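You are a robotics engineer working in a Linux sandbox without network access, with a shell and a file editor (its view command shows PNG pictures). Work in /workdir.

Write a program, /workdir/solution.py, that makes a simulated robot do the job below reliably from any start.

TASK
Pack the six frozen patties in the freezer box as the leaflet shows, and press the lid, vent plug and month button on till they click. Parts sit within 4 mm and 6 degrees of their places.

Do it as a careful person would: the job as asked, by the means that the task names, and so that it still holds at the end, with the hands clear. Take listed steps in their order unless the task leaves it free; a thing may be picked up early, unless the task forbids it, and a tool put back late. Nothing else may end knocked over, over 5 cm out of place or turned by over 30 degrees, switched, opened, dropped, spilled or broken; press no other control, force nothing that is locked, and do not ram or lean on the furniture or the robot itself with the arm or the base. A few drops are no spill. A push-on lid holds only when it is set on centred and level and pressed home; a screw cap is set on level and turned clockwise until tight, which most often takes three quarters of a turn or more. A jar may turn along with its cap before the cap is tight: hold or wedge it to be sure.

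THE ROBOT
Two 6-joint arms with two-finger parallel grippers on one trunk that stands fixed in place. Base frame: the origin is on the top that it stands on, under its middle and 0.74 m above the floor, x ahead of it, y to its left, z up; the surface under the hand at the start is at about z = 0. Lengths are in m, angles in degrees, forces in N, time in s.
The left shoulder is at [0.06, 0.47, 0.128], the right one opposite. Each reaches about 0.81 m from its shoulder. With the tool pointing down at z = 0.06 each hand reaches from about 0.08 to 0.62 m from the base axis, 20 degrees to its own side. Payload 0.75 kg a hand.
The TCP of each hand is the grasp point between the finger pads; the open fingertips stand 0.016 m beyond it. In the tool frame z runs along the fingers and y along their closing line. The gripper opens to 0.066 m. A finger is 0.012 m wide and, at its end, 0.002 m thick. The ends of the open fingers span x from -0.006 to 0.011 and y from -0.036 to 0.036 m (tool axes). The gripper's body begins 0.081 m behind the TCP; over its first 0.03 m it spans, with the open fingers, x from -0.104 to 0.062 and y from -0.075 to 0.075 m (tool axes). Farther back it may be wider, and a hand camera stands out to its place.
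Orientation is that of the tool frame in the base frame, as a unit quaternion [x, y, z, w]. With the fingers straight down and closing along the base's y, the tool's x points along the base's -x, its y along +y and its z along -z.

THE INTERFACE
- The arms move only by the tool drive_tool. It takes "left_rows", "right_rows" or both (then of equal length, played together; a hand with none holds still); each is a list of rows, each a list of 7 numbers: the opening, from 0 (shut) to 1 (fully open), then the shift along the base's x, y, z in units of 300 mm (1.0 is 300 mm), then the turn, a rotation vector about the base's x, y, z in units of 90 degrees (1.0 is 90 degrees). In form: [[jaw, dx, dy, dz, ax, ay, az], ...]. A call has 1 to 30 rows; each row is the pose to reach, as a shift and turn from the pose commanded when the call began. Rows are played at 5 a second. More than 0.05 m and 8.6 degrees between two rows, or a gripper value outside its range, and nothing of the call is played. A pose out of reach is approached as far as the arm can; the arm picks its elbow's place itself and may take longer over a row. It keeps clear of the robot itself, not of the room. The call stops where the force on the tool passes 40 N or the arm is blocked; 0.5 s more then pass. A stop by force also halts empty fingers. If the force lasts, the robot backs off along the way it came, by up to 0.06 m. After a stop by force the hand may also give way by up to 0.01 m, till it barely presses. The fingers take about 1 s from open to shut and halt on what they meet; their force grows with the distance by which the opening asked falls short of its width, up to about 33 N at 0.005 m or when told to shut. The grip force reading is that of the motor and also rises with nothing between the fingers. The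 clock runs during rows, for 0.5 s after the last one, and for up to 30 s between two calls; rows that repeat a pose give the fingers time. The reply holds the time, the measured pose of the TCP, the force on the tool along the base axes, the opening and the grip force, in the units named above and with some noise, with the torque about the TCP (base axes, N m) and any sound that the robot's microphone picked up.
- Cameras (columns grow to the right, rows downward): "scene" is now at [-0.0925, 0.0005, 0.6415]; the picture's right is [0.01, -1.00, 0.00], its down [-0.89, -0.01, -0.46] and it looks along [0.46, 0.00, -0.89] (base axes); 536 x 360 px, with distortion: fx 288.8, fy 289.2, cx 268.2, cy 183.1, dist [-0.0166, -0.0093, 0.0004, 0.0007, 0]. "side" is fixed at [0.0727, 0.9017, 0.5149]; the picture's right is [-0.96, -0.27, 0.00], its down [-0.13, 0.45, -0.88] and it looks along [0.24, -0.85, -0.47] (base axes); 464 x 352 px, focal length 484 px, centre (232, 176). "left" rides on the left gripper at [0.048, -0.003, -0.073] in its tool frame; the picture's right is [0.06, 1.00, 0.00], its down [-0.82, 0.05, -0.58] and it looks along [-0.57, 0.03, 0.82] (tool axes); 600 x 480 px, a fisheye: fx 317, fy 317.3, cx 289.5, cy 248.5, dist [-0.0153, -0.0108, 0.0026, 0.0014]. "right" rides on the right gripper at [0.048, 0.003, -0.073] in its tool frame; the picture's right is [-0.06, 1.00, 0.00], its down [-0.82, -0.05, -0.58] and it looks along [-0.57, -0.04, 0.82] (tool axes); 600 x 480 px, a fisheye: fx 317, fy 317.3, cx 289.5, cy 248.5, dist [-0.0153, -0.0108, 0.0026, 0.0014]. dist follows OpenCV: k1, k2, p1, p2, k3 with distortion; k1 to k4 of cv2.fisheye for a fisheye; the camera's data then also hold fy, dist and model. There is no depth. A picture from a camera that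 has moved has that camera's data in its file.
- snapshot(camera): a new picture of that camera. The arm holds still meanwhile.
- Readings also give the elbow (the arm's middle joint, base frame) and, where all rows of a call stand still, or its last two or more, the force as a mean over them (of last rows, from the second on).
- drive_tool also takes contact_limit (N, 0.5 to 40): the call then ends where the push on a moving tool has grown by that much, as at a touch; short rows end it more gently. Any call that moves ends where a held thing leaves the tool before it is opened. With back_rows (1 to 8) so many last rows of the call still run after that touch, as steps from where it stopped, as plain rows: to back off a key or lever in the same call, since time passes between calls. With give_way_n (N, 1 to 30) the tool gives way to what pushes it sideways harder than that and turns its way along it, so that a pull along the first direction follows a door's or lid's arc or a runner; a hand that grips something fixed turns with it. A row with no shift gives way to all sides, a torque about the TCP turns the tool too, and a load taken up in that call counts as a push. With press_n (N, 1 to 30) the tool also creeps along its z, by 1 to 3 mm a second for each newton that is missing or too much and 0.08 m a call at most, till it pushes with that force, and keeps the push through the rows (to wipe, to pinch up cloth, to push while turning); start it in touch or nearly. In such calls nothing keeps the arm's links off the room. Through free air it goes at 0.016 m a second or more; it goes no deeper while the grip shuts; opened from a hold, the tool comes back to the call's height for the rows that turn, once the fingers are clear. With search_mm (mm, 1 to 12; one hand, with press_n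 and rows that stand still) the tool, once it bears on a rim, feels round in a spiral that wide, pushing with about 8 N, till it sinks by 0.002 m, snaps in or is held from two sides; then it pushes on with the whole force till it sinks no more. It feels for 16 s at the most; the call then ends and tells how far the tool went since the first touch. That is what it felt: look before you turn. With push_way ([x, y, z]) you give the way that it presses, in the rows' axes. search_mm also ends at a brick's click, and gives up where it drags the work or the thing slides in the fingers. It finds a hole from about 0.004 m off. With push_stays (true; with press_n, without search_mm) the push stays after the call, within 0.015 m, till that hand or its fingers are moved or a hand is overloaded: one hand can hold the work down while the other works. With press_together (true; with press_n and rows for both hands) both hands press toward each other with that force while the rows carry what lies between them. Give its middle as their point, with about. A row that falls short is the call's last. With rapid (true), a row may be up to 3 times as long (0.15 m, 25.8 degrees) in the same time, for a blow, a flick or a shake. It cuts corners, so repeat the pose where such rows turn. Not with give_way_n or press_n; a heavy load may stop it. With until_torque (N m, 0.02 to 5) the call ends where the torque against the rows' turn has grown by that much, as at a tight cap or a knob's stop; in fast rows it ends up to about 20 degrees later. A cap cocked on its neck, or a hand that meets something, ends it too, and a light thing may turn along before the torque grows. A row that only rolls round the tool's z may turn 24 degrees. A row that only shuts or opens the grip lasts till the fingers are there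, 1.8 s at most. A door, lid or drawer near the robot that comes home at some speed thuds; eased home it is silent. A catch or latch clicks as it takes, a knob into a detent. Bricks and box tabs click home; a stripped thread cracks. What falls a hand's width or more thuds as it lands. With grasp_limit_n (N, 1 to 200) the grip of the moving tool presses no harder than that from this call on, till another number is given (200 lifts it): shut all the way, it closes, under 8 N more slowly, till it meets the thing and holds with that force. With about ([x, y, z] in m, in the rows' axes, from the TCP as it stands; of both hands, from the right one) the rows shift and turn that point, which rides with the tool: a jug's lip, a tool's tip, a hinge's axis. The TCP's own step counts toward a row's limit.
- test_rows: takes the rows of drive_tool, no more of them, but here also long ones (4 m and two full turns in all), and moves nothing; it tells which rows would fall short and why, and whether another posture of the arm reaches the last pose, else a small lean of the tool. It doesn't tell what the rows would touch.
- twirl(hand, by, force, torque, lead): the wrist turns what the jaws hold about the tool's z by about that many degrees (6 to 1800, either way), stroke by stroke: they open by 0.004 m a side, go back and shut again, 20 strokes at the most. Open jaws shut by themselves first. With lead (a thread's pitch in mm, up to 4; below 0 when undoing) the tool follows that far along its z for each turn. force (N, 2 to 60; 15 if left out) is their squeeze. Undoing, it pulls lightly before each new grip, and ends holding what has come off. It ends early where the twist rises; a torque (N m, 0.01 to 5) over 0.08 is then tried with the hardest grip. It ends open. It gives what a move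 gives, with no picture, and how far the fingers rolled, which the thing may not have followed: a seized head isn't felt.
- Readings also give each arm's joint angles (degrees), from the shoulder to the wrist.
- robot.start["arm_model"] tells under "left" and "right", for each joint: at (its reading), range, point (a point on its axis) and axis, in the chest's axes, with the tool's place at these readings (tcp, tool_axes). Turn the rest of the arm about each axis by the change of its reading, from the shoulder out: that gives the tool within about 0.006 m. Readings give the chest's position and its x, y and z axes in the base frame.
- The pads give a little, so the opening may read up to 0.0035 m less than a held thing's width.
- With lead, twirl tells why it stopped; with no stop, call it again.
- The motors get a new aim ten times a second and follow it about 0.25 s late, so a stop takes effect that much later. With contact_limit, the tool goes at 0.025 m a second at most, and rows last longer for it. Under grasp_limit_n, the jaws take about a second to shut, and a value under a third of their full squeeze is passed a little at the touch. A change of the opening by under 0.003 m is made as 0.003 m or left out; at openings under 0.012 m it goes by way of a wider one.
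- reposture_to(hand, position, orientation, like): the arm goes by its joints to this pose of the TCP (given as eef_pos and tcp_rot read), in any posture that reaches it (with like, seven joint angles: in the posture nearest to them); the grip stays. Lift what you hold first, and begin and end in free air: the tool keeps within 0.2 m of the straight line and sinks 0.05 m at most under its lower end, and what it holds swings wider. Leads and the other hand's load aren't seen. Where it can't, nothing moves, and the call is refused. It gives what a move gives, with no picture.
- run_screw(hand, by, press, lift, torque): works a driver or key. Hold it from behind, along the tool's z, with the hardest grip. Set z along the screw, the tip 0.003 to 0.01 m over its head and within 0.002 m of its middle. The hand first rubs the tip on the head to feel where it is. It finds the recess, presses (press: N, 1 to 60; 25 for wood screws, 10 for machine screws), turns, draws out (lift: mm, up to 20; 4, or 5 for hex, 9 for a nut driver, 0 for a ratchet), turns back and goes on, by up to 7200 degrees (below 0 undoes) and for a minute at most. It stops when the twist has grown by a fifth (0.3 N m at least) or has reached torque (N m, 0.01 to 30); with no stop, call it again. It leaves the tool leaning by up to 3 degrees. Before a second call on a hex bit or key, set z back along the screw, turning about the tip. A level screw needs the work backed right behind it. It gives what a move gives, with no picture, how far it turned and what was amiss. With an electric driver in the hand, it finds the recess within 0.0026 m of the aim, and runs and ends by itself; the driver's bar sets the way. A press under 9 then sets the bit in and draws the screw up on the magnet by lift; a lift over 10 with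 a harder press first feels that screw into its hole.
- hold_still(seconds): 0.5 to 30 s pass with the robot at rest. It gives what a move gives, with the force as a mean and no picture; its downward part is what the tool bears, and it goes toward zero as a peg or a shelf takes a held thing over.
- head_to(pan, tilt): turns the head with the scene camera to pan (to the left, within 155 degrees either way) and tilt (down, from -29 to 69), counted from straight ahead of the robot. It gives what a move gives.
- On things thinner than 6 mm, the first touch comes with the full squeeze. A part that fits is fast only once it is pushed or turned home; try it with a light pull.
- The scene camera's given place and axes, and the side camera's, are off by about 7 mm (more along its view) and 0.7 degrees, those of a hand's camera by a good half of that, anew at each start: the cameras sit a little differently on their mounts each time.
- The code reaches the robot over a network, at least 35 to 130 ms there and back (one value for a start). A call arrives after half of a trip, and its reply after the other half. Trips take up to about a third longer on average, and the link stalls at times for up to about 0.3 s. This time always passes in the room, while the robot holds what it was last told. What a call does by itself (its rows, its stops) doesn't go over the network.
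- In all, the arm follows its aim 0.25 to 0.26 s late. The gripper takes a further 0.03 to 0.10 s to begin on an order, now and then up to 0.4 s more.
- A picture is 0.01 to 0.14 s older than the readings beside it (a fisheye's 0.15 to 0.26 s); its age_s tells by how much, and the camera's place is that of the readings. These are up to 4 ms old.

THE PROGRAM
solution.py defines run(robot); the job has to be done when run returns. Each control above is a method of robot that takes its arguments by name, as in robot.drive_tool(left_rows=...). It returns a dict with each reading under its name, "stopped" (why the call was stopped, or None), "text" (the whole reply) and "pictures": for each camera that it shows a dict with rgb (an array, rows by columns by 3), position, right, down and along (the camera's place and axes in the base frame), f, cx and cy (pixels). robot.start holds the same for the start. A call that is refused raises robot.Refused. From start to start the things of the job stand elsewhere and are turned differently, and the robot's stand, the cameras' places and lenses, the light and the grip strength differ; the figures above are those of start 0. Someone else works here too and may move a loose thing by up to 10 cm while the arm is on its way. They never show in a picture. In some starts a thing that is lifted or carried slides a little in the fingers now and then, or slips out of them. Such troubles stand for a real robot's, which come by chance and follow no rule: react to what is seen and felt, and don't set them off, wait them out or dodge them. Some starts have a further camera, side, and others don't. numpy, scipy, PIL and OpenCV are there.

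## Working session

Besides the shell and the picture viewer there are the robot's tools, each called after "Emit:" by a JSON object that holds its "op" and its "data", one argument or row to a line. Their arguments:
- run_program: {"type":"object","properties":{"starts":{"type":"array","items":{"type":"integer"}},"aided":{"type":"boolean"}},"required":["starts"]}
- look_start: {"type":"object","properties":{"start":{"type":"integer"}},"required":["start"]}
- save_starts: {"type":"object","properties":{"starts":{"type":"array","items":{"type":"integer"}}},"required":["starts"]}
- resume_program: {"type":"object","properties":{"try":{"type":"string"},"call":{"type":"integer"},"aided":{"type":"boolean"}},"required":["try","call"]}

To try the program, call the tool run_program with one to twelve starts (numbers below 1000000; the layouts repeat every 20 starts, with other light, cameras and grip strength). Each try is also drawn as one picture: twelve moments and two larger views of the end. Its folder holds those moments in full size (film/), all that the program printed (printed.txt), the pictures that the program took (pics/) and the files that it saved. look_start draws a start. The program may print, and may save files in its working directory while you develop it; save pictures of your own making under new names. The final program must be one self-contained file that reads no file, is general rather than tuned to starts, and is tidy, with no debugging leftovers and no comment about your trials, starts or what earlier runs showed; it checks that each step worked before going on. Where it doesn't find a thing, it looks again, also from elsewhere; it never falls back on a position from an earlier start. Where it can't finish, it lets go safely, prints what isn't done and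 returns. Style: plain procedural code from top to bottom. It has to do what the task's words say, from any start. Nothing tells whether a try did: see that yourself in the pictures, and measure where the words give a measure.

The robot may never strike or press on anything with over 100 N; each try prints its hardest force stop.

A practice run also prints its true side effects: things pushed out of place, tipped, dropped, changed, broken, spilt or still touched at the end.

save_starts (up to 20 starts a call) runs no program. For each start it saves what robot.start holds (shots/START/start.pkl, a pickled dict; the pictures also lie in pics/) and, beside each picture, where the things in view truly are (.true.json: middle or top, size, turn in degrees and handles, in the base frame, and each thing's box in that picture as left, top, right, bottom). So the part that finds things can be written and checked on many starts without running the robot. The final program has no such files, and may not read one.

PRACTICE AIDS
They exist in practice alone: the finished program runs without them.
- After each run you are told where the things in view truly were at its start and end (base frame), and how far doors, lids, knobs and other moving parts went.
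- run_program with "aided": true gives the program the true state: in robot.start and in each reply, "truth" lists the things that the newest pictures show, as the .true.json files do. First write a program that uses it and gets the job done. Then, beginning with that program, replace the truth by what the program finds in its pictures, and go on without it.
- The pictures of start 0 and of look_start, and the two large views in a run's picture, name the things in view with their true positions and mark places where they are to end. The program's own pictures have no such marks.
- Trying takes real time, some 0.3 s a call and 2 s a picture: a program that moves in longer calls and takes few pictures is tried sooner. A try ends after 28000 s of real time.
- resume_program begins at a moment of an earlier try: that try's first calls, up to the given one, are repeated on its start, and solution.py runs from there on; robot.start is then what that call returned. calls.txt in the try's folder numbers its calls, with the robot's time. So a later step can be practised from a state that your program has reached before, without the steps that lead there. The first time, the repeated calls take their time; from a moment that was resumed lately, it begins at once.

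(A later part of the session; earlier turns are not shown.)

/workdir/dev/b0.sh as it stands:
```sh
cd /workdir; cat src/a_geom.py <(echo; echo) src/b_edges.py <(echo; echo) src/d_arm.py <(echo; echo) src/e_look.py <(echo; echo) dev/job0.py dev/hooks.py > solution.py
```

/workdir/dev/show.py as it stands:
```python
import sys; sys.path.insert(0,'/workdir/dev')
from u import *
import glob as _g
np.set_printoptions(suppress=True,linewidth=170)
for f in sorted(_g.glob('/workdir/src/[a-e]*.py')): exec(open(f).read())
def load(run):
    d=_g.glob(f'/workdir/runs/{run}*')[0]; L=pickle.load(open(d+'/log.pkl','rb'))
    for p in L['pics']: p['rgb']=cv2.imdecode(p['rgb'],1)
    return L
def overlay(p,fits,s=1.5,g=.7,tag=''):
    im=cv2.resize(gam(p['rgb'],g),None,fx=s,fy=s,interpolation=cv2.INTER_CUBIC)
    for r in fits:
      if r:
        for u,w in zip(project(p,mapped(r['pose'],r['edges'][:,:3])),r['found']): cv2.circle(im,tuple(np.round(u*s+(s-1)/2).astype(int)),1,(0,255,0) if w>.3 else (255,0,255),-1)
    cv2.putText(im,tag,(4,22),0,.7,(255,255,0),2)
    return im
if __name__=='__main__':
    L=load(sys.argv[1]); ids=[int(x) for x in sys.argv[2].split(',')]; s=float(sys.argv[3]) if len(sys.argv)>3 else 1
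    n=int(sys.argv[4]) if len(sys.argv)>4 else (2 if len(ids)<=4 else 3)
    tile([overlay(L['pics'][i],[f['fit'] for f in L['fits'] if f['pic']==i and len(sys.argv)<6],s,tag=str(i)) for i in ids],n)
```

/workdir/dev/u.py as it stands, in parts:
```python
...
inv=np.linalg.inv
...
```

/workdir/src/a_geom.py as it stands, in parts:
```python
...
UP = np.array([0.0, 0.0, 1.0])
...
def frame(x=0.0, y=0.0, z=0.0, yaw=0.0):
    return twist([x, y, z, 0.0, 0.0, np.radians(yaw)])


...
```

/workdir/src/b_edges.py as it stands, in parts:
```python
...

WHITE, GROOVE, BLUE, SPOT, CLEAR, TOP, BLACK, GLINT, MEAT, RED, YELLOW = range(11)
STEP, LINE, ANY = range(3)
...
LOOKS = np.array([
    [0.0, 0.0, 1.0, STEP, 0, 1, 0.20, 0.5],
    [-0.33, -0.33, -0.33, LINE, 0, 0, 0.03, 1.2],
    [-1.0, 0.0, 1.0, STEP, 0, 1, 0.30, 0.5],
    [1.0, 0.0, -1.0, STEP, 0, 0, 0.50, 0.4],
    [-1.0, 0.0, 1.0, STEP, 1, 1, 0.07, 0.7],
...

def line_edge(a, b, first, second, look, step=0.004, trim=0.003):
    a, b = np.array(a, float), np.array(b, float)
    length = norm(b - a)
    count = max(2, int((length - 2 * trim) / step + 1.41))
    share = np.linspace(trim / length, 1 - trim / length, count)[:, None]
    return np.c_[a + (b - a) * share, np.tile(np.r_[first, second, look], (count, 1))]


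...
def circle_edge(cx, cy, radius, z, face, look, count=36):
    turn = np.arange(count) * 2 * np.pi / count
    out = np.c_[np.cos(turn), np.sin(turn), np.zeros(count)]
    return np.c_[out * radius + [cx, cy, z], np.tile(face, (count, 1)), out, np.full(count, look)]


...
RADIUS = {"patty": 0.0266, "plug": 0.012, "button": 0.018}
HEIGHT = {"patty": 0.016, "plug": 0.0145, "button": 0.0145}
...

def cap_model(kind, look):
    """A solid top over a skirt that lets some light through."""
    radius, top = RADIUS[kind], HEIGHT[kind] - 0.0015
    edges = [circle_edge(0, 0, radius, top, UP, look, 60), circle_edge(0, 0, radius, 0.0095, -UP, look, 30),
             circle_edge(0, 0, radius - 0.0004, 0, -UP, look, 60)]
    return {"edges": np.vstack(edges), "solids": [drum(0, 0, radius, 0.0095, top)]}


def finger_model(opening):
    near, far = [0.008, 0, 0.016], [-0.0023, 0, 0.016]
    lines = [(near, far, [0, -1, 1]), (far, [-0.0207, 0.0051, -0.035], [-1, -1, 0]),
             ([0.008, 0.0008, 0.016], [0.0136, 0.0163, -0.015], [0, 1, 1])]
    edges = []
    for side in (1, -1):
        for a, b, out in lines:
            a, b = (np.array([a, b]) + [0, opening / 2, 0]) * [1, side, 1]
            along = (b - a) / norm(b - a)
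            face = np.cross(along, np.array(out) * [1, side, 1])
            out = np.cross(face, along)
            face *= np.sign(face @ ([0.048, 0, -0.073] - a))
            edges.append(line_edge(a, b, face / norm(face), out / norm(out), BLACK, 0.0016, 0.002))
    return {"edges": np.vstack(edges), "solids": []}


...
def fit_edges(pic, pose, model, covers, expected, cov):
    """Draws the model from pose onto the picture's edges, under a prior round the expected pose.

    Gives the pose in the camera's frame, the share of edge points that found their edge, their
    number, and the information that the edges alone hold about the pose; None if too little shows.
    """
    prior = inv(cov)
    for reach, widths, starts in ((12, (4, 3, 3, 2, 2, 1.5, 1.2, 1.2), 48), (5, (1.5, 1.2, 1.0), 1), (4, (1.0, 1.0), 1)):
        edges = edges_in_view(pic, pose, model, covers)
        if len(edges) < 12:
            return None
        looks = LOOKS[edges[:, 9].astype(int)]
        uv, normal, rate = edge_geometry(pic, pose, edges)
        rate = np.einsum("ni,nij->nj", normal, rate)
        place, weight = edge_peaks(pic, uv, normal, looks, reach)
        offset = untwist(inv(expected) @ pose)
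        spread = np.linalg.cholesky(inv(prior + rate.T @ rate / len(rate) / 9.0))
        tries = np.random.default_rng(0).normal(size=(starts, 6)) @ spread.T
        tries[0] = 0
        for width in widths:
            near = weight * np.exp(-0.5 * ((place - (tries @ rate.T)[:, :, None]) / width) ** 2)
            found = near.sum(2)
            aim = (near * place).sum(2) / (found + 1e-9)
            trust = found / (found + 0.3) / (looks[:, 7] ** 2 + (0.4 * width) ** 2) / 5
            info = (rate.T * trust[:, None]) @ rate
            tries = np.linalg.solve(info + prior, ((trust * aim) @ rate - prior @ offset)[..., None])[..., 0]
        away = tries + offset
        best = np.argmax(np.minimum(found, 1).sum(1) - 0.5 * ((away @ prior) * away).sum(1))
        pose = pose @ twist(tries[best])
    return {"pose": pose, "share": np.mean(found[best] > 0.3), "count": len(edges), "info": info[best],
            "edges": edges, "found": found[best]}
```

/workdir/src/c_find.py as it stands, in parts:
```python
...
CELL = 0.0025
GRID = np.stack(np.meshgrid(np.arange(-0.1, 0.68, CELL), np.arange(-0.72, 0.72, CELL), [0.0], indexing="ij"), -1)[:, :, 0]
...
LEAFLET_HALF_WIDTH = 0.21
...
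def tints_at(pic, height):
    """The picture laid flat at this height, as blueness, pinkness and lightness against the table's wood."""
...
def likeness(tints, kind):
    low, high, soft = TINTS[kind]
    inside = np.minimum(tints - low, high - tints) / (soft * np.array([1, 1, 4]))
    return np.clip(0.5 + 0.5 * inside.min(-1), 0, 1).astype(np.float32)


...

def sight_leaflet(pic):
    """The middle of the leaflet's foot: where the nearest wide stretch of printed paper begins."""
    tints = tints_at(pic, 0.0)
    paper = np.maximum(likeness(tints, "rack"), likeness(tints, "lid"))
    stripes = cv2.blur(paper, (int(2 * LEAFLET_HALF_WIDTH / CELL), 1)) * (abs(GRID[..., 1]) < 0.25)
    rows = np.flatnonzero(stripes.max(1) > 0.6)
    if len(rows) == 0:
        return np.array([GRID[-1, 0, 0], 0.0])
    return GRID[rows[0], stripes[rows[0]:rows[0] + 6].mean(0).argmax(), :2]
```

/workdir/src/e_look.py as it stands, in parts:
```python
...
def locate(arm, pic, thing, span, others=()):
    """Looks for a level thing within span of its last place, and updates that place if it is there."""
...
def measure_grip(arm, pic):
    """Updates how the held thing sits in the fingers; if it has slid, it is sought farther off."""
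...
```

View /workdir/v.png

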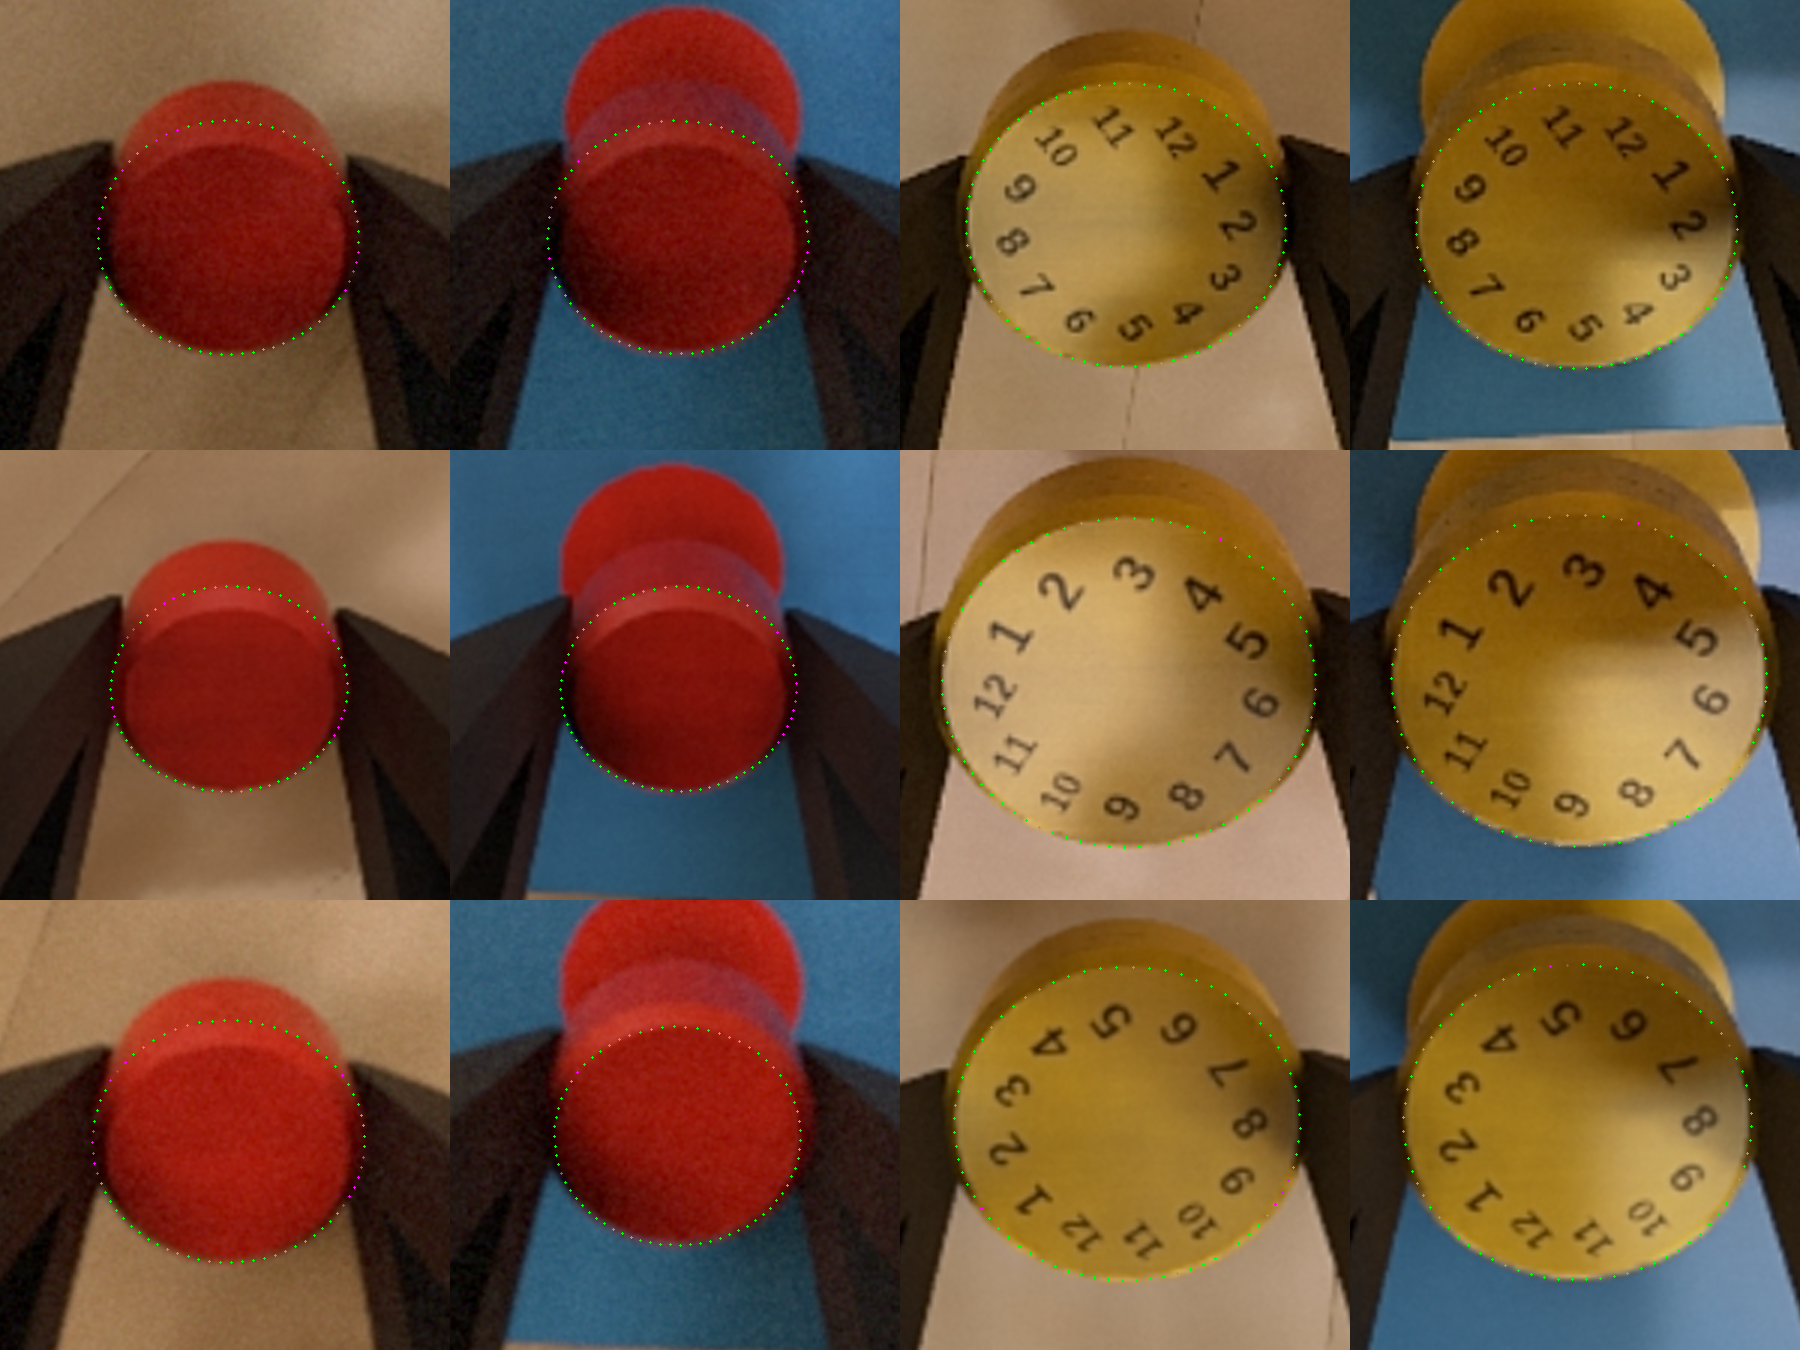

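```bash
cd /workdir && cat > dev/capgeo.py <<'E'
from show import *
LOOKS[MEAT,5]=0; LOOKS[MEAT,6]=0.08
data={'plug':[],'button':[]}
for run in ['011','012_start101','012_start107']:
    L=load(run)
    for kind in data:
        g0=None
        for f in L['fits']:
            if f['what']!='held '+kind: continue
            if g0 is None: g0=f['grip']
            data[kind].append((L['pics'][f['pic']],pickle.loads(f['before']),g0))
def arc(R,z,lim):
    e=circle_edge(0,0,R,z,UP,MEAT,72); return e
for kind in data:
  R=RADIUS[kind]
  for c in (0.0008,0.001,0.0012,0.0015):
    out=[]
    for z1 in (0.0115,0.012,0.0125,0.013):
      for z0 in (0,):
        sc=[];zs=[]
        for p,arm,g0 in data[kind]:
            ex=inv(arm['mount'])@g0@frame(z=-0.001); eye=inv(ex)[:3,3]; u=eye[:2]/norm(eye[:2])
            near=lambda e:e[e[:,6:8]@u>0.5]
            m={'edges':np.vstack([circle_edge(0,0,R-c,.0145,UP,MEAT,72),near(circle_edge(0,0,R,z1,UP,MEAT,72)),near(circle_edge(0,0,R,z0,UP,MEAT,72))]),'solids':[]}
            fit=fit_edges(p,ex,m,[],ex,np.diag([.002,.002,.002,.001,.001,.001])**2)
            sc.append(np.minimum(fit['found'],1).mean()); zs.append((arm['mount']@fit['pose'])[[0,2],3])
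        out.append('z1 %.1f: %.3f %s'%(z1*1e3,np.mean(sc),np.round(np.mean(zs,0)*1e3,1)))
    print(kind,c,' | '.join(out))
E
python3 dev/capgeo.py
```

```text
plug 0.0008 z1 11.5: 0.585 [ 1.1 20.2] | z1 12.0: 0.587 [ 1.4 19.8] | z1 12.5: 0.601 [ 1.7 19.5] | z1 13.0: 0.600 [ 1.9 19.2]
plug 0.001 z1 11.5: 0.677 [ 1.4 19.5] | z1 12.0: 0.673 [ 1.6 19.3] | z1 12.5: 0.659 [ 1.7 19.1] | z1 13.0: 0.635 [ 1.9 18.9]
plug 0.0012 z1 11.5: 0.756 [ 1.8 18.6] | z1 12.0: 0.773 [ 1.9 18.5] | z1 12.5: 0.767 [ 2.  18.4] | z1 13.0: 0.738 [ 2.1 18.3]
plug 0.0015 z1 11.5: 0.774 [ 2.4 17.4] | z1 12.0: 0.814 [ 2.5 17.3] | z1 12.5: 0.839 [ 2.6 17.2] | z1 13.0: 0.836 [ 2.7 17.1]
button 0.0008 z1 11.5: 0.601 [ 1.9 22.2] | z1 12.0: 0.602 [ 2. 22.] | z1 12.5: 0.601 [ 2.2 21.8] | z1 13.0: 0.591 [ 2.3 21.7]
button 0.001 z1 11.5: 0.682 [ 2.1 21.7] | z1 12.0: 0.675 [ 2.1 21.6] | z1 12.5: 0.659 [ 2.2 21.6] | z1 13.0: 0.638 [ 2.3 21.5]
button 0.0012 z1 11.5: 0.762 [ 2.3 21.1] | z1 12.0: 0.765 [ 2.4 21. ] | z1 12.5: 0.755 [ 2.4 21. ] | z1 13.0: 0.736 [ 2.5 20.9]
button 0.0015 z1 11.5: 0.793 [ 2.7 20.1] | z1 12.0: 0.812 [ 2.7 20.1] | z1 12.5: 0.822 [ 2.8 20. ] | z1 13.0: 0.818 [ 2.8 20. ]
```

```bash
cd /workdir && sed -i 's/for c in (0.0008,0.001,0.0012,0.0015)/for c in (0.0014,0.0015,0.0016,0.0018,0.002)/; s/for z1 in (0.0115,0.012,0.0125,0.013)/for z1 in (0.012,0.0125,0.013,0.0135)/' dev/capgeo.py && python3 dev/capgeo.py
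```

```text
plug 0.0014 z1 12.0: 0.820 [ 2.3 17.7] | z1 12.5: 0.835 [ 2.4 17.6] | z1 13.0: 0.821 [ 2.5 17.5] | z1 13.5: 0.781 [ 2.6 17.4]
plug 0.0015 z1 12.0: 0.814 [ 2.5 17.3] | z1 12.5: 0.839 [ 2.6 17.2] | z1 13.0: 0.836 [ 2.7 17.1] | z1 13.5: 0.804 [ 2.8 17. ]
plug 0.0016 z1 12.0: 0.790 [ 2.7 16.9] | z1 12.5: 0.822 [ 2.8 16.8] | z1 13.0: 0.829 [ 2.9 16.7] | z1 13.5: 0.805 [ 3.  16.6]
plug 0.0018 z1 12.0: 0.705 [ 3.  16.1] | z1 12.5: 0.741 [ 3.1 16. ] | z1 13.0: 0.759 [ 3.2 15.9] | z1 13.5: 0.756 [ 3.3 15.7]
plug 0.002 z1 12.0: 0.637 [ 3.2 15.5] | z1 12.5: 0.653 [ 3.3 15.3] | z1 13.0: 0.657 [ 3.5 15.1] | z1 13.5: 0.656 [ 3.7 14.9]
button 0.0014 z1 12.0: 0.812 [ 2.6 20.4] | z1 12.5: 0.814 [ 2.7 20.4] | z1 13.0: 0.803 [ 2.7 20.3] | z1 13.5: 0.781 [ 2.8 20.3]
button 0.0015 z1 12.0: 0.812 [ 2.7 20.1] | z1 12.5: 0.822 [ 2.8 20. ] | z1 13.0: 0.818 [ 2.8 20. ] | z1 13.5: 0.799 [ 2.9 20. ]
button 0.0016 z1 12.0: 0.798 [ 2.9 19.8] | z1 12.5: 0.813 [ 2.9 19.7] | z1 13.0: 0.814 [ 3.  19.7] | z1 13.5: 0.803 [ 3.  19.6]
button 0.0018 z1 12.0: 0.735 [ 3.1 19.2] | z1 12.5: 0.754 [ 3.1 19.1] | z1 13.0: 0.765 [ 3.2 19.1] | z1 13.5: 0.763 [ 3.3 19. ]
button 0.002 z1 12.0: 0.659 [ 3.2 18.6] | z1 12.5: 0.676 [ 3.3 18.5] | z1 13.0: 0.682 [ 3.4 18.5] | z1 13.5: 0.685 [ 3.5 18.4]
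```

```bash
cd /workdir; python3 dev/show.py 012_start103 2,18,58 1.1 3; python3 - <<'E'
import sys; sys.path.insert(0,'dev')
from show import *
L=load('012_start103')
for d in L['drive']:
    if 'lower' in d['by'] and 420<d['call']<445: print(d['call'],np.round(d['T'][:3,3]*1e3,1),d['F'],np.round(np.degrees(d['jg']-d['j1']),2),np.round(np.degrees(d['p0']),2),np.round(np.degrees(d['cmd']-d['j1']),2))
E
```

```text
429 [175.7  37.2  95.8] [ 0.    2.3   3.2  -0.26 -0.02  0.  ] [ 0.    0.08  0.07  0.02 -0.14 -0.39] [ 0.19  0.82  0.37  0.11 -0.14 -0.35] [ 0.16  0.91  0.43  0.13 -0.28 -0.54]
430 [175.1  38.1  89.5] [ 1.    3.2   3.3  -0.24 -0.02 -0.01] [-0.07 -0.03 -0.23 -0.02  0.46 -0.11] [ 0.16  0.91  0.37  0.13 -0.14 -0.35] [ 0.09  0.79  0.14  0.09  0.32 -0.26]
431 [175.4  36.7  82.7] [-0.6   1.    3.5  -0.18  0.11  0.02] [ 0.02  0.37 -0.19 -0.06 -0.05  0.17] [ 0.09  0.82  0.37  0.09 -0.14 -0.15] [-0.14  1.19  0.18 -0.11 -0.19  0.02]
432 [176.4  38.3  83. ] [ -3.6  -12.1   -1.5   -0.04   0.11  -0.05] [ 0.05  0.    0.52  0.03 -0.34 -0.05] [-0.14  1.02  0.37 -0.11 -0.14 -0.15] [ 0.06  0.82  0.14 -0.08 -0.48  0.1 ]
```

View /workdir/v.png

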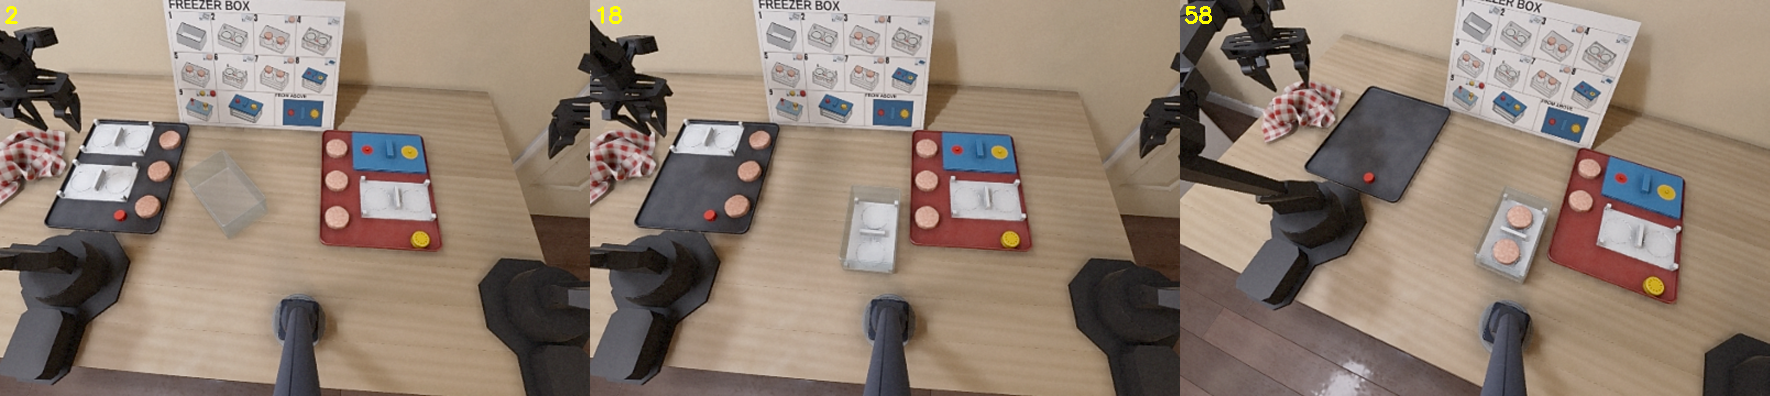

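```bash
cd /workdir && cp -r src /tmp/src_v1 && python3 - <<'E'
import re
def sub(f,a,b,n=1):
    s=open(f).read(); assert s.count(a)>=1,(f,a); open(f,'w').write(s.replace(a,b) if n==0 else s.replace(a,b,n))
f='src/b_edges.py'
s=open(f).read()
a=s.index('WHITE, GROOVE'); b=s.index('def line_edge')
s=s[:a]+'''WHITE, GROOVE, BLUE, SPOT, CLEAR, TOP, BLACK, GLINT, MEAT, RED, YELLOW, CHAMFER = range(12)
STEP, LINE, ANY = range(3)
# look: weights of red, green and blue; shape of the profile; judged by hue alone; an outline only;
# the contrast that counts half; scatter in pixels; roughness of the edge in metres
LOOKS = np.array([
    [0.0, 0.0, 1.0, STEP, 0, 1, 0.20, 0.5, 0],
    [-0.33, -0.33, -0.33, LINE, 0, 0, 0.03, 1.2, 0],
    [-1.0, 0.0, 1.0, STEP, 0, 1, 0.30, 0.5, 0],
    [1.0, 0.0, -1.0, STEP, 0, 0, 0.50, 0.4, 0],
    [-1.0, 0.0, 1.0, STEP, 1, 1, 0.07, 0.7, 0],
    [0.33, 0.33, 0.33, STEP, 0, 0, 0.08, 1.0, 0],
    [-0.33, -0.33, -0.33, STEP, 0, 0, 0.30, 0.5, 0],
    [-1.0, 0.0, 1.0, LINE, 1, 0, 0.025, 0.7, 0],
    [0.0, 0.0, 0.0, ANY, 0, 1, 0.15, 0.8, 0.0007],
    [1.0, -1.0, 0.0, STEP, 0, 1, 0.20, 0.6, 0],
    [0.0, 1.0, -1.0, STEP, 0, 1, 0.20, 0.6, 0],
    [0.0, 0.0, 0.0, ANY, 0, 0, 0.09, 0.6, 0],
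])


'''+s[b:]
a=s.index('def cap_model'); b=s.index('def finger_model')
s=s[:a]+'''def cap_model(kind, look):
    """A solid, chamfered top over a skirt that lets some light through."""
    radius, top = RADIUS[kind], HEIGHT[kind]
    shoulder = circle_edge(0, 0, radius, top - 0.0018, UP, CHAMFER, 40)
    edges = [circle_edge(0, 0, radius - 0.0015, top, UP, CHAMFER, 60), shoulder[:, [0, 1, 2, 6, 7, 8, 3, 4, 5, 9]],
             circle_edge(0, 0, radius, top - 0.0018, UP, look, 60), circle_edge(0, 0, radius, 0, -UP, look, 60)]
    return {"edges": np.vstack(edges), "solids": []}


'''+s[b:]
s=s.replace('''        rate = np.einsum("ni,nij->nj", normal, rate)
''','''        rate = np.einsum("ni,nij->nj", normal, rate)
        rough = looks[:, 8] * norm(rate[:, :3], axis=1)
''')
s=s.replace('''            near = weight * np.exp(-0.5 * ((place - (tries @ rate.T)[:, :, None]) / width) ** 2)
''','''            near = weight * np.exp(-0.5 * ((place - (tries @ rate.T)[:, :, None]) / np.hypot(width, rough)[:, None]) ** 2)
''')
s=s.replace("(looks[:, 7] ** 2 + (0.4 * width) ** 2) / 5","(looks[:, 7] ** 2 + rough ** 2 + (0.4 * width) ** 2) / 5")
s=s.replace("(5, (1.5, 1.2, 1.0), 1), (4, (1.0, 1.0), 1)","(7, (1.5, 1.2, 1.0), 1), (7, (1.0, 1.0), 1)")
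open(f,'w').write(s)

f='src/c_find.py'
s=open(f).read()
a=s.index('def sight_leaflet')
s=s[:a]+'''def sight_leaflet(pic):
    """The middle of the leaflet's foot: where a wide and deep stretch of printed paper begins."""
    tints = tints_at(pic, 0.0)
    paper = np.maximum(likeness(tints, "rack"), likeness(tints, "lid"))
    stripes = cv2.blur(paper, (int(2 * LEAFLET_HALF_WIDTH / CELL), 9)) * (abs(GRID[..., 1]) < 0.25)
    rows = np.flatnonzero(np.minimum.accumulate(stripes[::-1])[::-1].max(1) > 0.5)
    if len(rows) == 0:
        return np.array([GRID[-1, 0, 0], 0.0])
    return GRID[rows[0], stripes[rows[0]:rows[0] + 12].mean(0).argmax(), :2]
'''
open(f,'w').write(s)
E
cat > dev/leaf.py <<'E'
from show import *
for i in range(40):
    p=pickle.load(open(f'/workdir/shots/{i}/start.pkl','rb'))['pictures']['scene']
    t=json.load(open(_g.glob(f'/workdir/shots/{i}/pics/*scene*.true.json')[0])); t=t if isinstance(t,list) else t['things']
    c=[x['centre'] for x in t if 'leaflet' in x['name']]
    l=sight_leaflet(p); print(i,np.round((l-np.array(c[0][:2])+[.096,0])*1e3),end='; ')
print()
for r in sorted(_g.glob('/workdir/runs/01[12]*')):
    L=load(r.split('/')[-1]); print(r,[np.round(sight_leaflet(p),3).tolist() for p in L['pics'] if 'h' not in p])
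E
python3 dev/leaf.py
cat > dev/refit.py <<'E'
from show import *
# refit.py RUNS kinds: redo the logged fits with the present code
kinds=sys.argv[2].split(','); st={}
for run in sys.argv[1].split(','):
  for r in sorted(_g.glob(f'/workdir/runs/{run}*')):
    L=load(r.split('/')[-1])
    for f in L['fits']:
        if f['what'] not in kinds: continue
        p=L['pics'][f['pic']]
        if f['what'].startswith('held'):
            arm=pickle.loads(f['before'])
            try: n=measure_grip(arm,p); v=arm['grip'][:3,3]
            except Trouble: n=None
            o=f['grip'][:3,3]
        else:
            arm,thing,span,others,k=pickle.loads(f['before']); n=locate(arm,p,thing,span,others); v=thing['pose'][:3,3]; o=f['pose'][:3,3]
        st.setdefault(f['what'],[]).append(n['share'] if n else 0)
        if len(sys.argv)>3 or not n: print(r[-12:],f['pic'],f['what'],'was','%.2f'%f['fit']['share'] if f['fit'] else None,np.round(o*1e3,1),'now',n and '%.2f n%d'%(n['share'],n['count']),np.round(v*1e3,1) if n else '')
for k,v in st.items(): print(k,len(v),np.round(np.percentile(v,[0,5,25,50,75]),2))
E
python3 dev/refit.py 011,012 "patty,held patty"; python3 dev/refit.py 011,012 "plug,button,held plug,held button" v
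```

```text
Traceback (most recent call last):
  File "/workdir/dev/leaf.py", line 4, in <module>
    t=json.load(open(_g.glob(f'/workdir/shots/{i}/pics/*scene*.true.json')[0])); t=t if isinstance(t,list) else t['things']
                     ^^
NameError: name '_g' is not defined
Traceback (most recent call last):
  File "/workdir/dev/refit.py", line 5, in <module>
    for r in sorted(_g.glob(f'/workdir/runs/{run}*')):
                    ^^
NameError: name '_g' is not defined
Traceback (most recent call last):
  File "/workdir/dev/refit.py", line 5, in <module>
    for r in sorted(_g.glob(f'/workdir/runs/{run}*')):
                    ^^
NameError: name '_g' is not defined
```

```bash
cd /workdir && sed -i 's/_g\./glob./g; s/^from show import \*/from show import *\nimport glob,json/' dev/leaf.py dev/refit.py && python3 dev/leaf.py; python3 dev/refit.py 011,012 "patty,held patty"; python3 dev/refit.py 011,012 "plug,button,held plug,held button" v
```

```text
0 [6. 2.]; 1 [33. 10.]; 2 [11. 22.]; 3 [-5.  2.]; 4 [ 28. -13.]; 5 [16.  2.]; 6 [18. 10.]; 7 [ 1. 12.]; 8 [131.   0.]; 9 [-12.   2.]; 10 [ 6. 20.]; 11 [ 16. -31.]; 12 [96. 12.]; 13 [128. -63.]; 14 [131.   0.]; 15 [ 8. 20.]; 16 [26. 15.]; 17 [21. 22.]; 18 [ 1. 12.]; 19 [16.  2.]; 20 [131.   0.]; 21 [31. 10.]; 22 [1. 5.]; 23 [67. 34.]; 24 [ 131. -100.]; 25 [-12.   2.]; 26 [ 6. 12.]; 27 [18. 10.]; 28 [ 91. -45.]; 29 [ 6. 10.]; 30 [181. -50.]; 31 [-11.  14.]; 32 [131. -50.]; 33 [ 128. -188.]; 34 [131.   0.]; 35 [13. 15.]; 36 [6. 5.]; 37 [16.  2.]; 38 [181. -50.]; 39 [81. 32.]; 
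/workdir/runs/011_start0 [[0.55, -0.0], [0.55, -0.0], [0.55, -0.0], [0.55, -0.0]]
/workdir/runs/012_start101 [[0.495, 0.062]]
/workdir/runs/012_start102 [[0.523, 0.067], [0.523, 0.067], [0.523, 0.067], [0.523, 0.067]]
/workdir/runs/012_start103 [[0.518, 0.16], [0.518, 0.16], [0.518, 0.16], [0.513, 0.162], [0.515, 0.16], [0.515, 0.16]]
/workdir/runs/012_start105 [[0.578, 0.15], [0.578, 0.15], [0.58, 0.15], [0.58, 0.15], [0.58, 0.15]]
/workdir/runs/012_start107 [[0.533, 0.01], [0.533, 0.01], [0.533, 0.01], [0.53, 0.01], [0.533, 0.01], [0.533, 0.01]]
/workdir/runs/012_start119 [[0.548, 0.115], [0.55, 0.115], [0.55, 0.115]]
012_start105 25 patty was None [391.4 371.4   3.4] now None 
012_start105 26 patty was None [391.4 371.4   3.4] now None 
patty 124 [0.   0.97 1.   1.   1.  ]
held patty 133 [0.9  0.94 1.   1.   1.  ]
s/011_start0 96 plug was 1.00 [148.5 233.9  -0.6] now 0.70 n136 [148.2 234.4   1.5]
s/011_start0 97 plug was 0.89 [148.4 233.8  -0.8] now 0.82 n136 [148.4 234.1   0.1]
s/011_start0 98 held plug was 0.76 [ 2.4 -0.2 18.7] now 0.86 n111 [ 2.  -0.  18.4]
s/011_start0 99 held plug was 0.45 [ 1.  -0.2 20.1] now 0.75 n110 [ 2.4 -0.  17.5]
s/011_start0 100 held plug was 0.51 [ 0.3 -0.2 21.2] now 0.76 n111 [ 2.2 -0.1 17.9]
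s/011_start0 101 held plug was 0.60 [ 0.1 -0.1 21.5] now 0.76 n110 [ 2.  -0.1 18.1]
s/011_start0 102 plug was 0.69 [166.5  -3.7  79. ] now 0.61 n135 [166.3  -1.6  84.8]
s/011_start0 103 plug was 0.71 [166.   -4.2  74.4] now 0.66 n136 [166.3  -2.1  80. ]
s/011_start0 104 button was 0.97 [  30.  -277.9   -1.4] now 0.77 n135 [  30.1 -278.8    0.6]
s/011_start0 105 button was 0.83 [  30.3 -278.1   -1.2] now 0.87 n134 [  30.4 -278.7    0.2]
s/011_start0 106 held button was 0.57 [ 3.2 -0.  17.8] now 0.84 n112 [ 2.8 -0.1 18. ]
s/011_start0 107 held button was 0.49 [ 3.1 -0.2 18.1] now 0.79 n112 [ 3.1 -0.1 17.5]
s/011_start0 108 held button was 0.52 [ 1.9 -0.1 19.5] now 0.78 n112 [ 3.  -0.1 17.6]
s/011_start0 109 held button was 0.57 [ 1.7 -0.1 19.9] now 0.79 n112 [ 2.9 -0.1 17.8]
s/011_start0 110 button was 0.73 [272.6   1.1  75.2] now 0.78 n134 [272.9  -1.7  81.3]
s/011_start0 111 button was 0.65 [273.    2.2  73.6] now 0.76 n135 [273.3  -0.9  80.3]
012_start101 81 plug was 0.95 [ 73.1 279.4  -1.6] now 0.72 n137 [ 72.9 280.9   0.9]
012_start101 82 plug was 0.89 [ 73.6 280.2  -0.3] now 0.78 n137 [ 73.7 280.5   0.4]
012_start101 83 held plug was 0.80 [ 2.2 -0.  18.9] now 0.90 n109 [ 1.9 -0.  18.6]
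012_start101 84 held plug was 0.45 [ 1.8 -0.3 18.9] now 0.77 n110 [ 2.1 -0.1 18. ]
012_start101 85 held plug was 0.45 [ 0.4 -0.1 20.6] now 0.75 n110 [ 2.  -0.1 18.1]
012_start101 86 held plug was 0.56 [-0.6 -0.  21.9] now 0.75 n109 [ 1.7 -0.1 18.6]
012_start101 87 plug was 0.68 [167.1  -7.1  79.5] now 0.61 n137 [167.   -4.8  84.6]
012_start101 88 plug was 0.63 [166.3  -7.8  74.8] now 0.76 n137 [165.5  -0.4  90.7]
012_start101 89 button was 1.00 [  27.1 -241.1   -0.6] now 0.86 n134 [  27.1 -241.8    0.8]
012_start101 90 button was 0.82 [  27.2 -241.2   -0.6] now 0.85 n134 [  27.2 -241.6    0.2]
012_start101 91 held button was 0.62 [ 3.6  0.1 18.7] now 0.87 n108 [ 3.1  0.1 19.1]
012_start101 92 held button was 0.49 [ 3.6  0.1 18.8] now 0.83 n109 [ 3.3  0.1 18.7]
012_start101 93 held button was 0.56 [ 2.1  0.  20.6] now 0.80 n109 [ 3.3  0.1 18.7]
012_start101 94 held button was 0.55 [ 1.8  0.1 21.1] now 0.79 n108 [ 3.2  0.1 18.9]
012_start101 95 button was 0.75 [272.1   1.1  77.3] now 0.75 n134 [272.4  -0.6  81.2]
012_start101 96 button was 0.69 [272.6   1.   77.1] now 0.76 n134 [272.5  -0.1  79.9]
012_start107 103 plug was 1.00 [122.6 262.4  -1. ] now 0.72 n136 [122.3 263.1   0.9]
012_start107 104 plug was 0.89 [122.7 262.1  -1.8] now 0.69 n136 [122.6 262.4  -0.9]
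012_start107 105 held plug was 0.76 [ 3.   0.1 18.3] now 0.79 n107 [ 2.7  0.  17.8]
012_start107 106 held plug was 0.55 [ 3.3  0.1 17.2] now 0.81 n105 [ 3.  -0.  16.9]
012_start107 107 held plug was 0.48 [ 1.7  0.1 19.2] now 0.74 n105 [ 3.1 -0.  16.7]
012_start107 108 held plug was 0.55 [ 1.1  0.1 20.2] now 0.76 n105 [ 3.  0. 17.]
012_start107 109 plug was 0.71 [159.3  -7.1  79. ] now 0.61 n136 [159.2  -5.2  84.1]
012_start107 110 plug was 0.78 [158.7   1.2  90.6] now 0.74 n136 [158.7  -0.3  89.1]
012_start107 111 button was 1.00 [  57.8 -219.6   -0.9] now 0.84 n133 [  57.8 -220.2    1. ]
012_start107 112 button was 0.84 [  58.3 -219.8   -0.7] now 0.77 n134 [  58.4 -220.1    0.5]
012_start107 113 held button was 0.58 [ 2.7  0.1 23.8] now 0.87 n109 [ 2.2  0.1 24.2]
012_start107 114 held button was 0.53 [ 2.5  0.2 24.3] now 0.80 n109 [ 2.2  0.1 24.1]
012_start107 115 held button was 0.55 [ 1.   0.  26.3] now 0.75 n109 [ 2.2  0.1 24.1]
012_start107 116 held button was 0.59 [-1.2  0.1 29.3] now 0.74 n109 [ 2.   0.1 24.3]
012_start107 117 button was 0.66 [274.3   2.3  75.8] now 0.73 n134 [274.8   0.1  81.2]
012_start107 118 button was 0.76 [274.6   3.1  74.5] now 0.77 n134 [275.    0.7  80. ]
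plug 12 [0.61 0.61 0.65 0.71 0.74]
held plug 12 [0.74 0.74 0.75 0.76 0.8 ]
button 12 [0.73 0.74 0.76 0.77 0.84]
held button 12 [0.74 0.75 0.78 0.79 0.84]
```

```bash
cd /workdir && python3 - <<'E'
f='src/c_find.py'
s=open(f).read()
a=s.index('def sight_leaflet')
s=s[:a]+'''def sight_leaflet(pic):
    """The middle of the leaflet's foot: where the wide stretch of printed paper at the back begins."""
    tints = tints_at(pic, 0.0)
    paper = np.maximum(likeness(tints, "rack"), likeness(tints, "lid"))
    stripes = cv2.blur(paper, (int(2 * LEAFLET_HALF_WIDTH / CELL), 1)) * (abs(GRID[..., 1]) < 0.25)
    behind = np.cumsum(stripes[::-1] - 0.4, axis=0)[::-1]
    return GRID[np.unravel_index(behind.argmax(), behind.shape)][:2]
'''
open(f,'w').write(s)
E
python3 dev/leaf.py
```

```text
0 [  1. -15.]; 1 [28. 17.]; 2 [11. 42.]; 3 [-5. 52.]; 4 [26. -8.]; 5 [16. 22.]; 6 [18. 15.]; 7 [-2.  5.]; 8 [123. -78.]; 9 [-17.  -5.]; 10 [6. 2.]; 11 [ 14. -14.]; 12 [13. 30.]; 13 [ 3. -0.]; 14 [131.  40.]; 15 [ 6. 22.]; 16 [23. 27.]; 17 [21. 22.]; 18 [-2. 15.]; 19 [11. -8.]; 20 [11. 10.]; 21 [28. 25.]; 22 [ 1. 12.]; 23 [10. 17.]; 24 [ -4. -10.]; 25 [-14.   2.]; 26 [ 3. 12.]; 27 [16. 15.]; 28 [ 1. 12.]; 29 [3. 5.]; 30 [ 1. -0.]; 31 [-16.  56.]; 32 [-12.  -8.]; 33 [  1. -20.]; 34 [ 131. -215.]; 35 [13. 32.]; 36 [  3. -15.]; 37 [16.  2.]; 38 [ 3. 25.]; 39 [13. 17.]; 
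/workdir/runs/011_start0 [[0.548, 0.002], [0.548, 0.002], [0.548, 0.002], [0.548, 0.002]]
/workdir/runs/012_start101 [[0.49, 0.067]]
/workdir/runs/012_start102 [[0.52, 0.07], [0.52, 0.07], [0.52, 0.07], [0.52, 0.07]]
/workdir/runs/012_start103 [[0.513, 0.16], [0.513, 0.16], [0.513, 0.16], [0.51, 0.167], [0.513, 0.162], [0.513, 0.16]]
/workdir/runs/012_start105 [[0.575, 0.155], [0.575, 0.157], [0.575, 0.157], [0.575, 0.157], [0.575, 0.157]]
/workdir/runs/012_start107 [[0.53, 0.01], [0.53, 0.01], [0.53, 0.01], [0.528, 0.01], [0.53, 0.01], [0.53, 0.01]]
/workdir/runs/012_start119 [[0.545, 0.12], [0.545, 0.122], [0.545, 0.12]]
```

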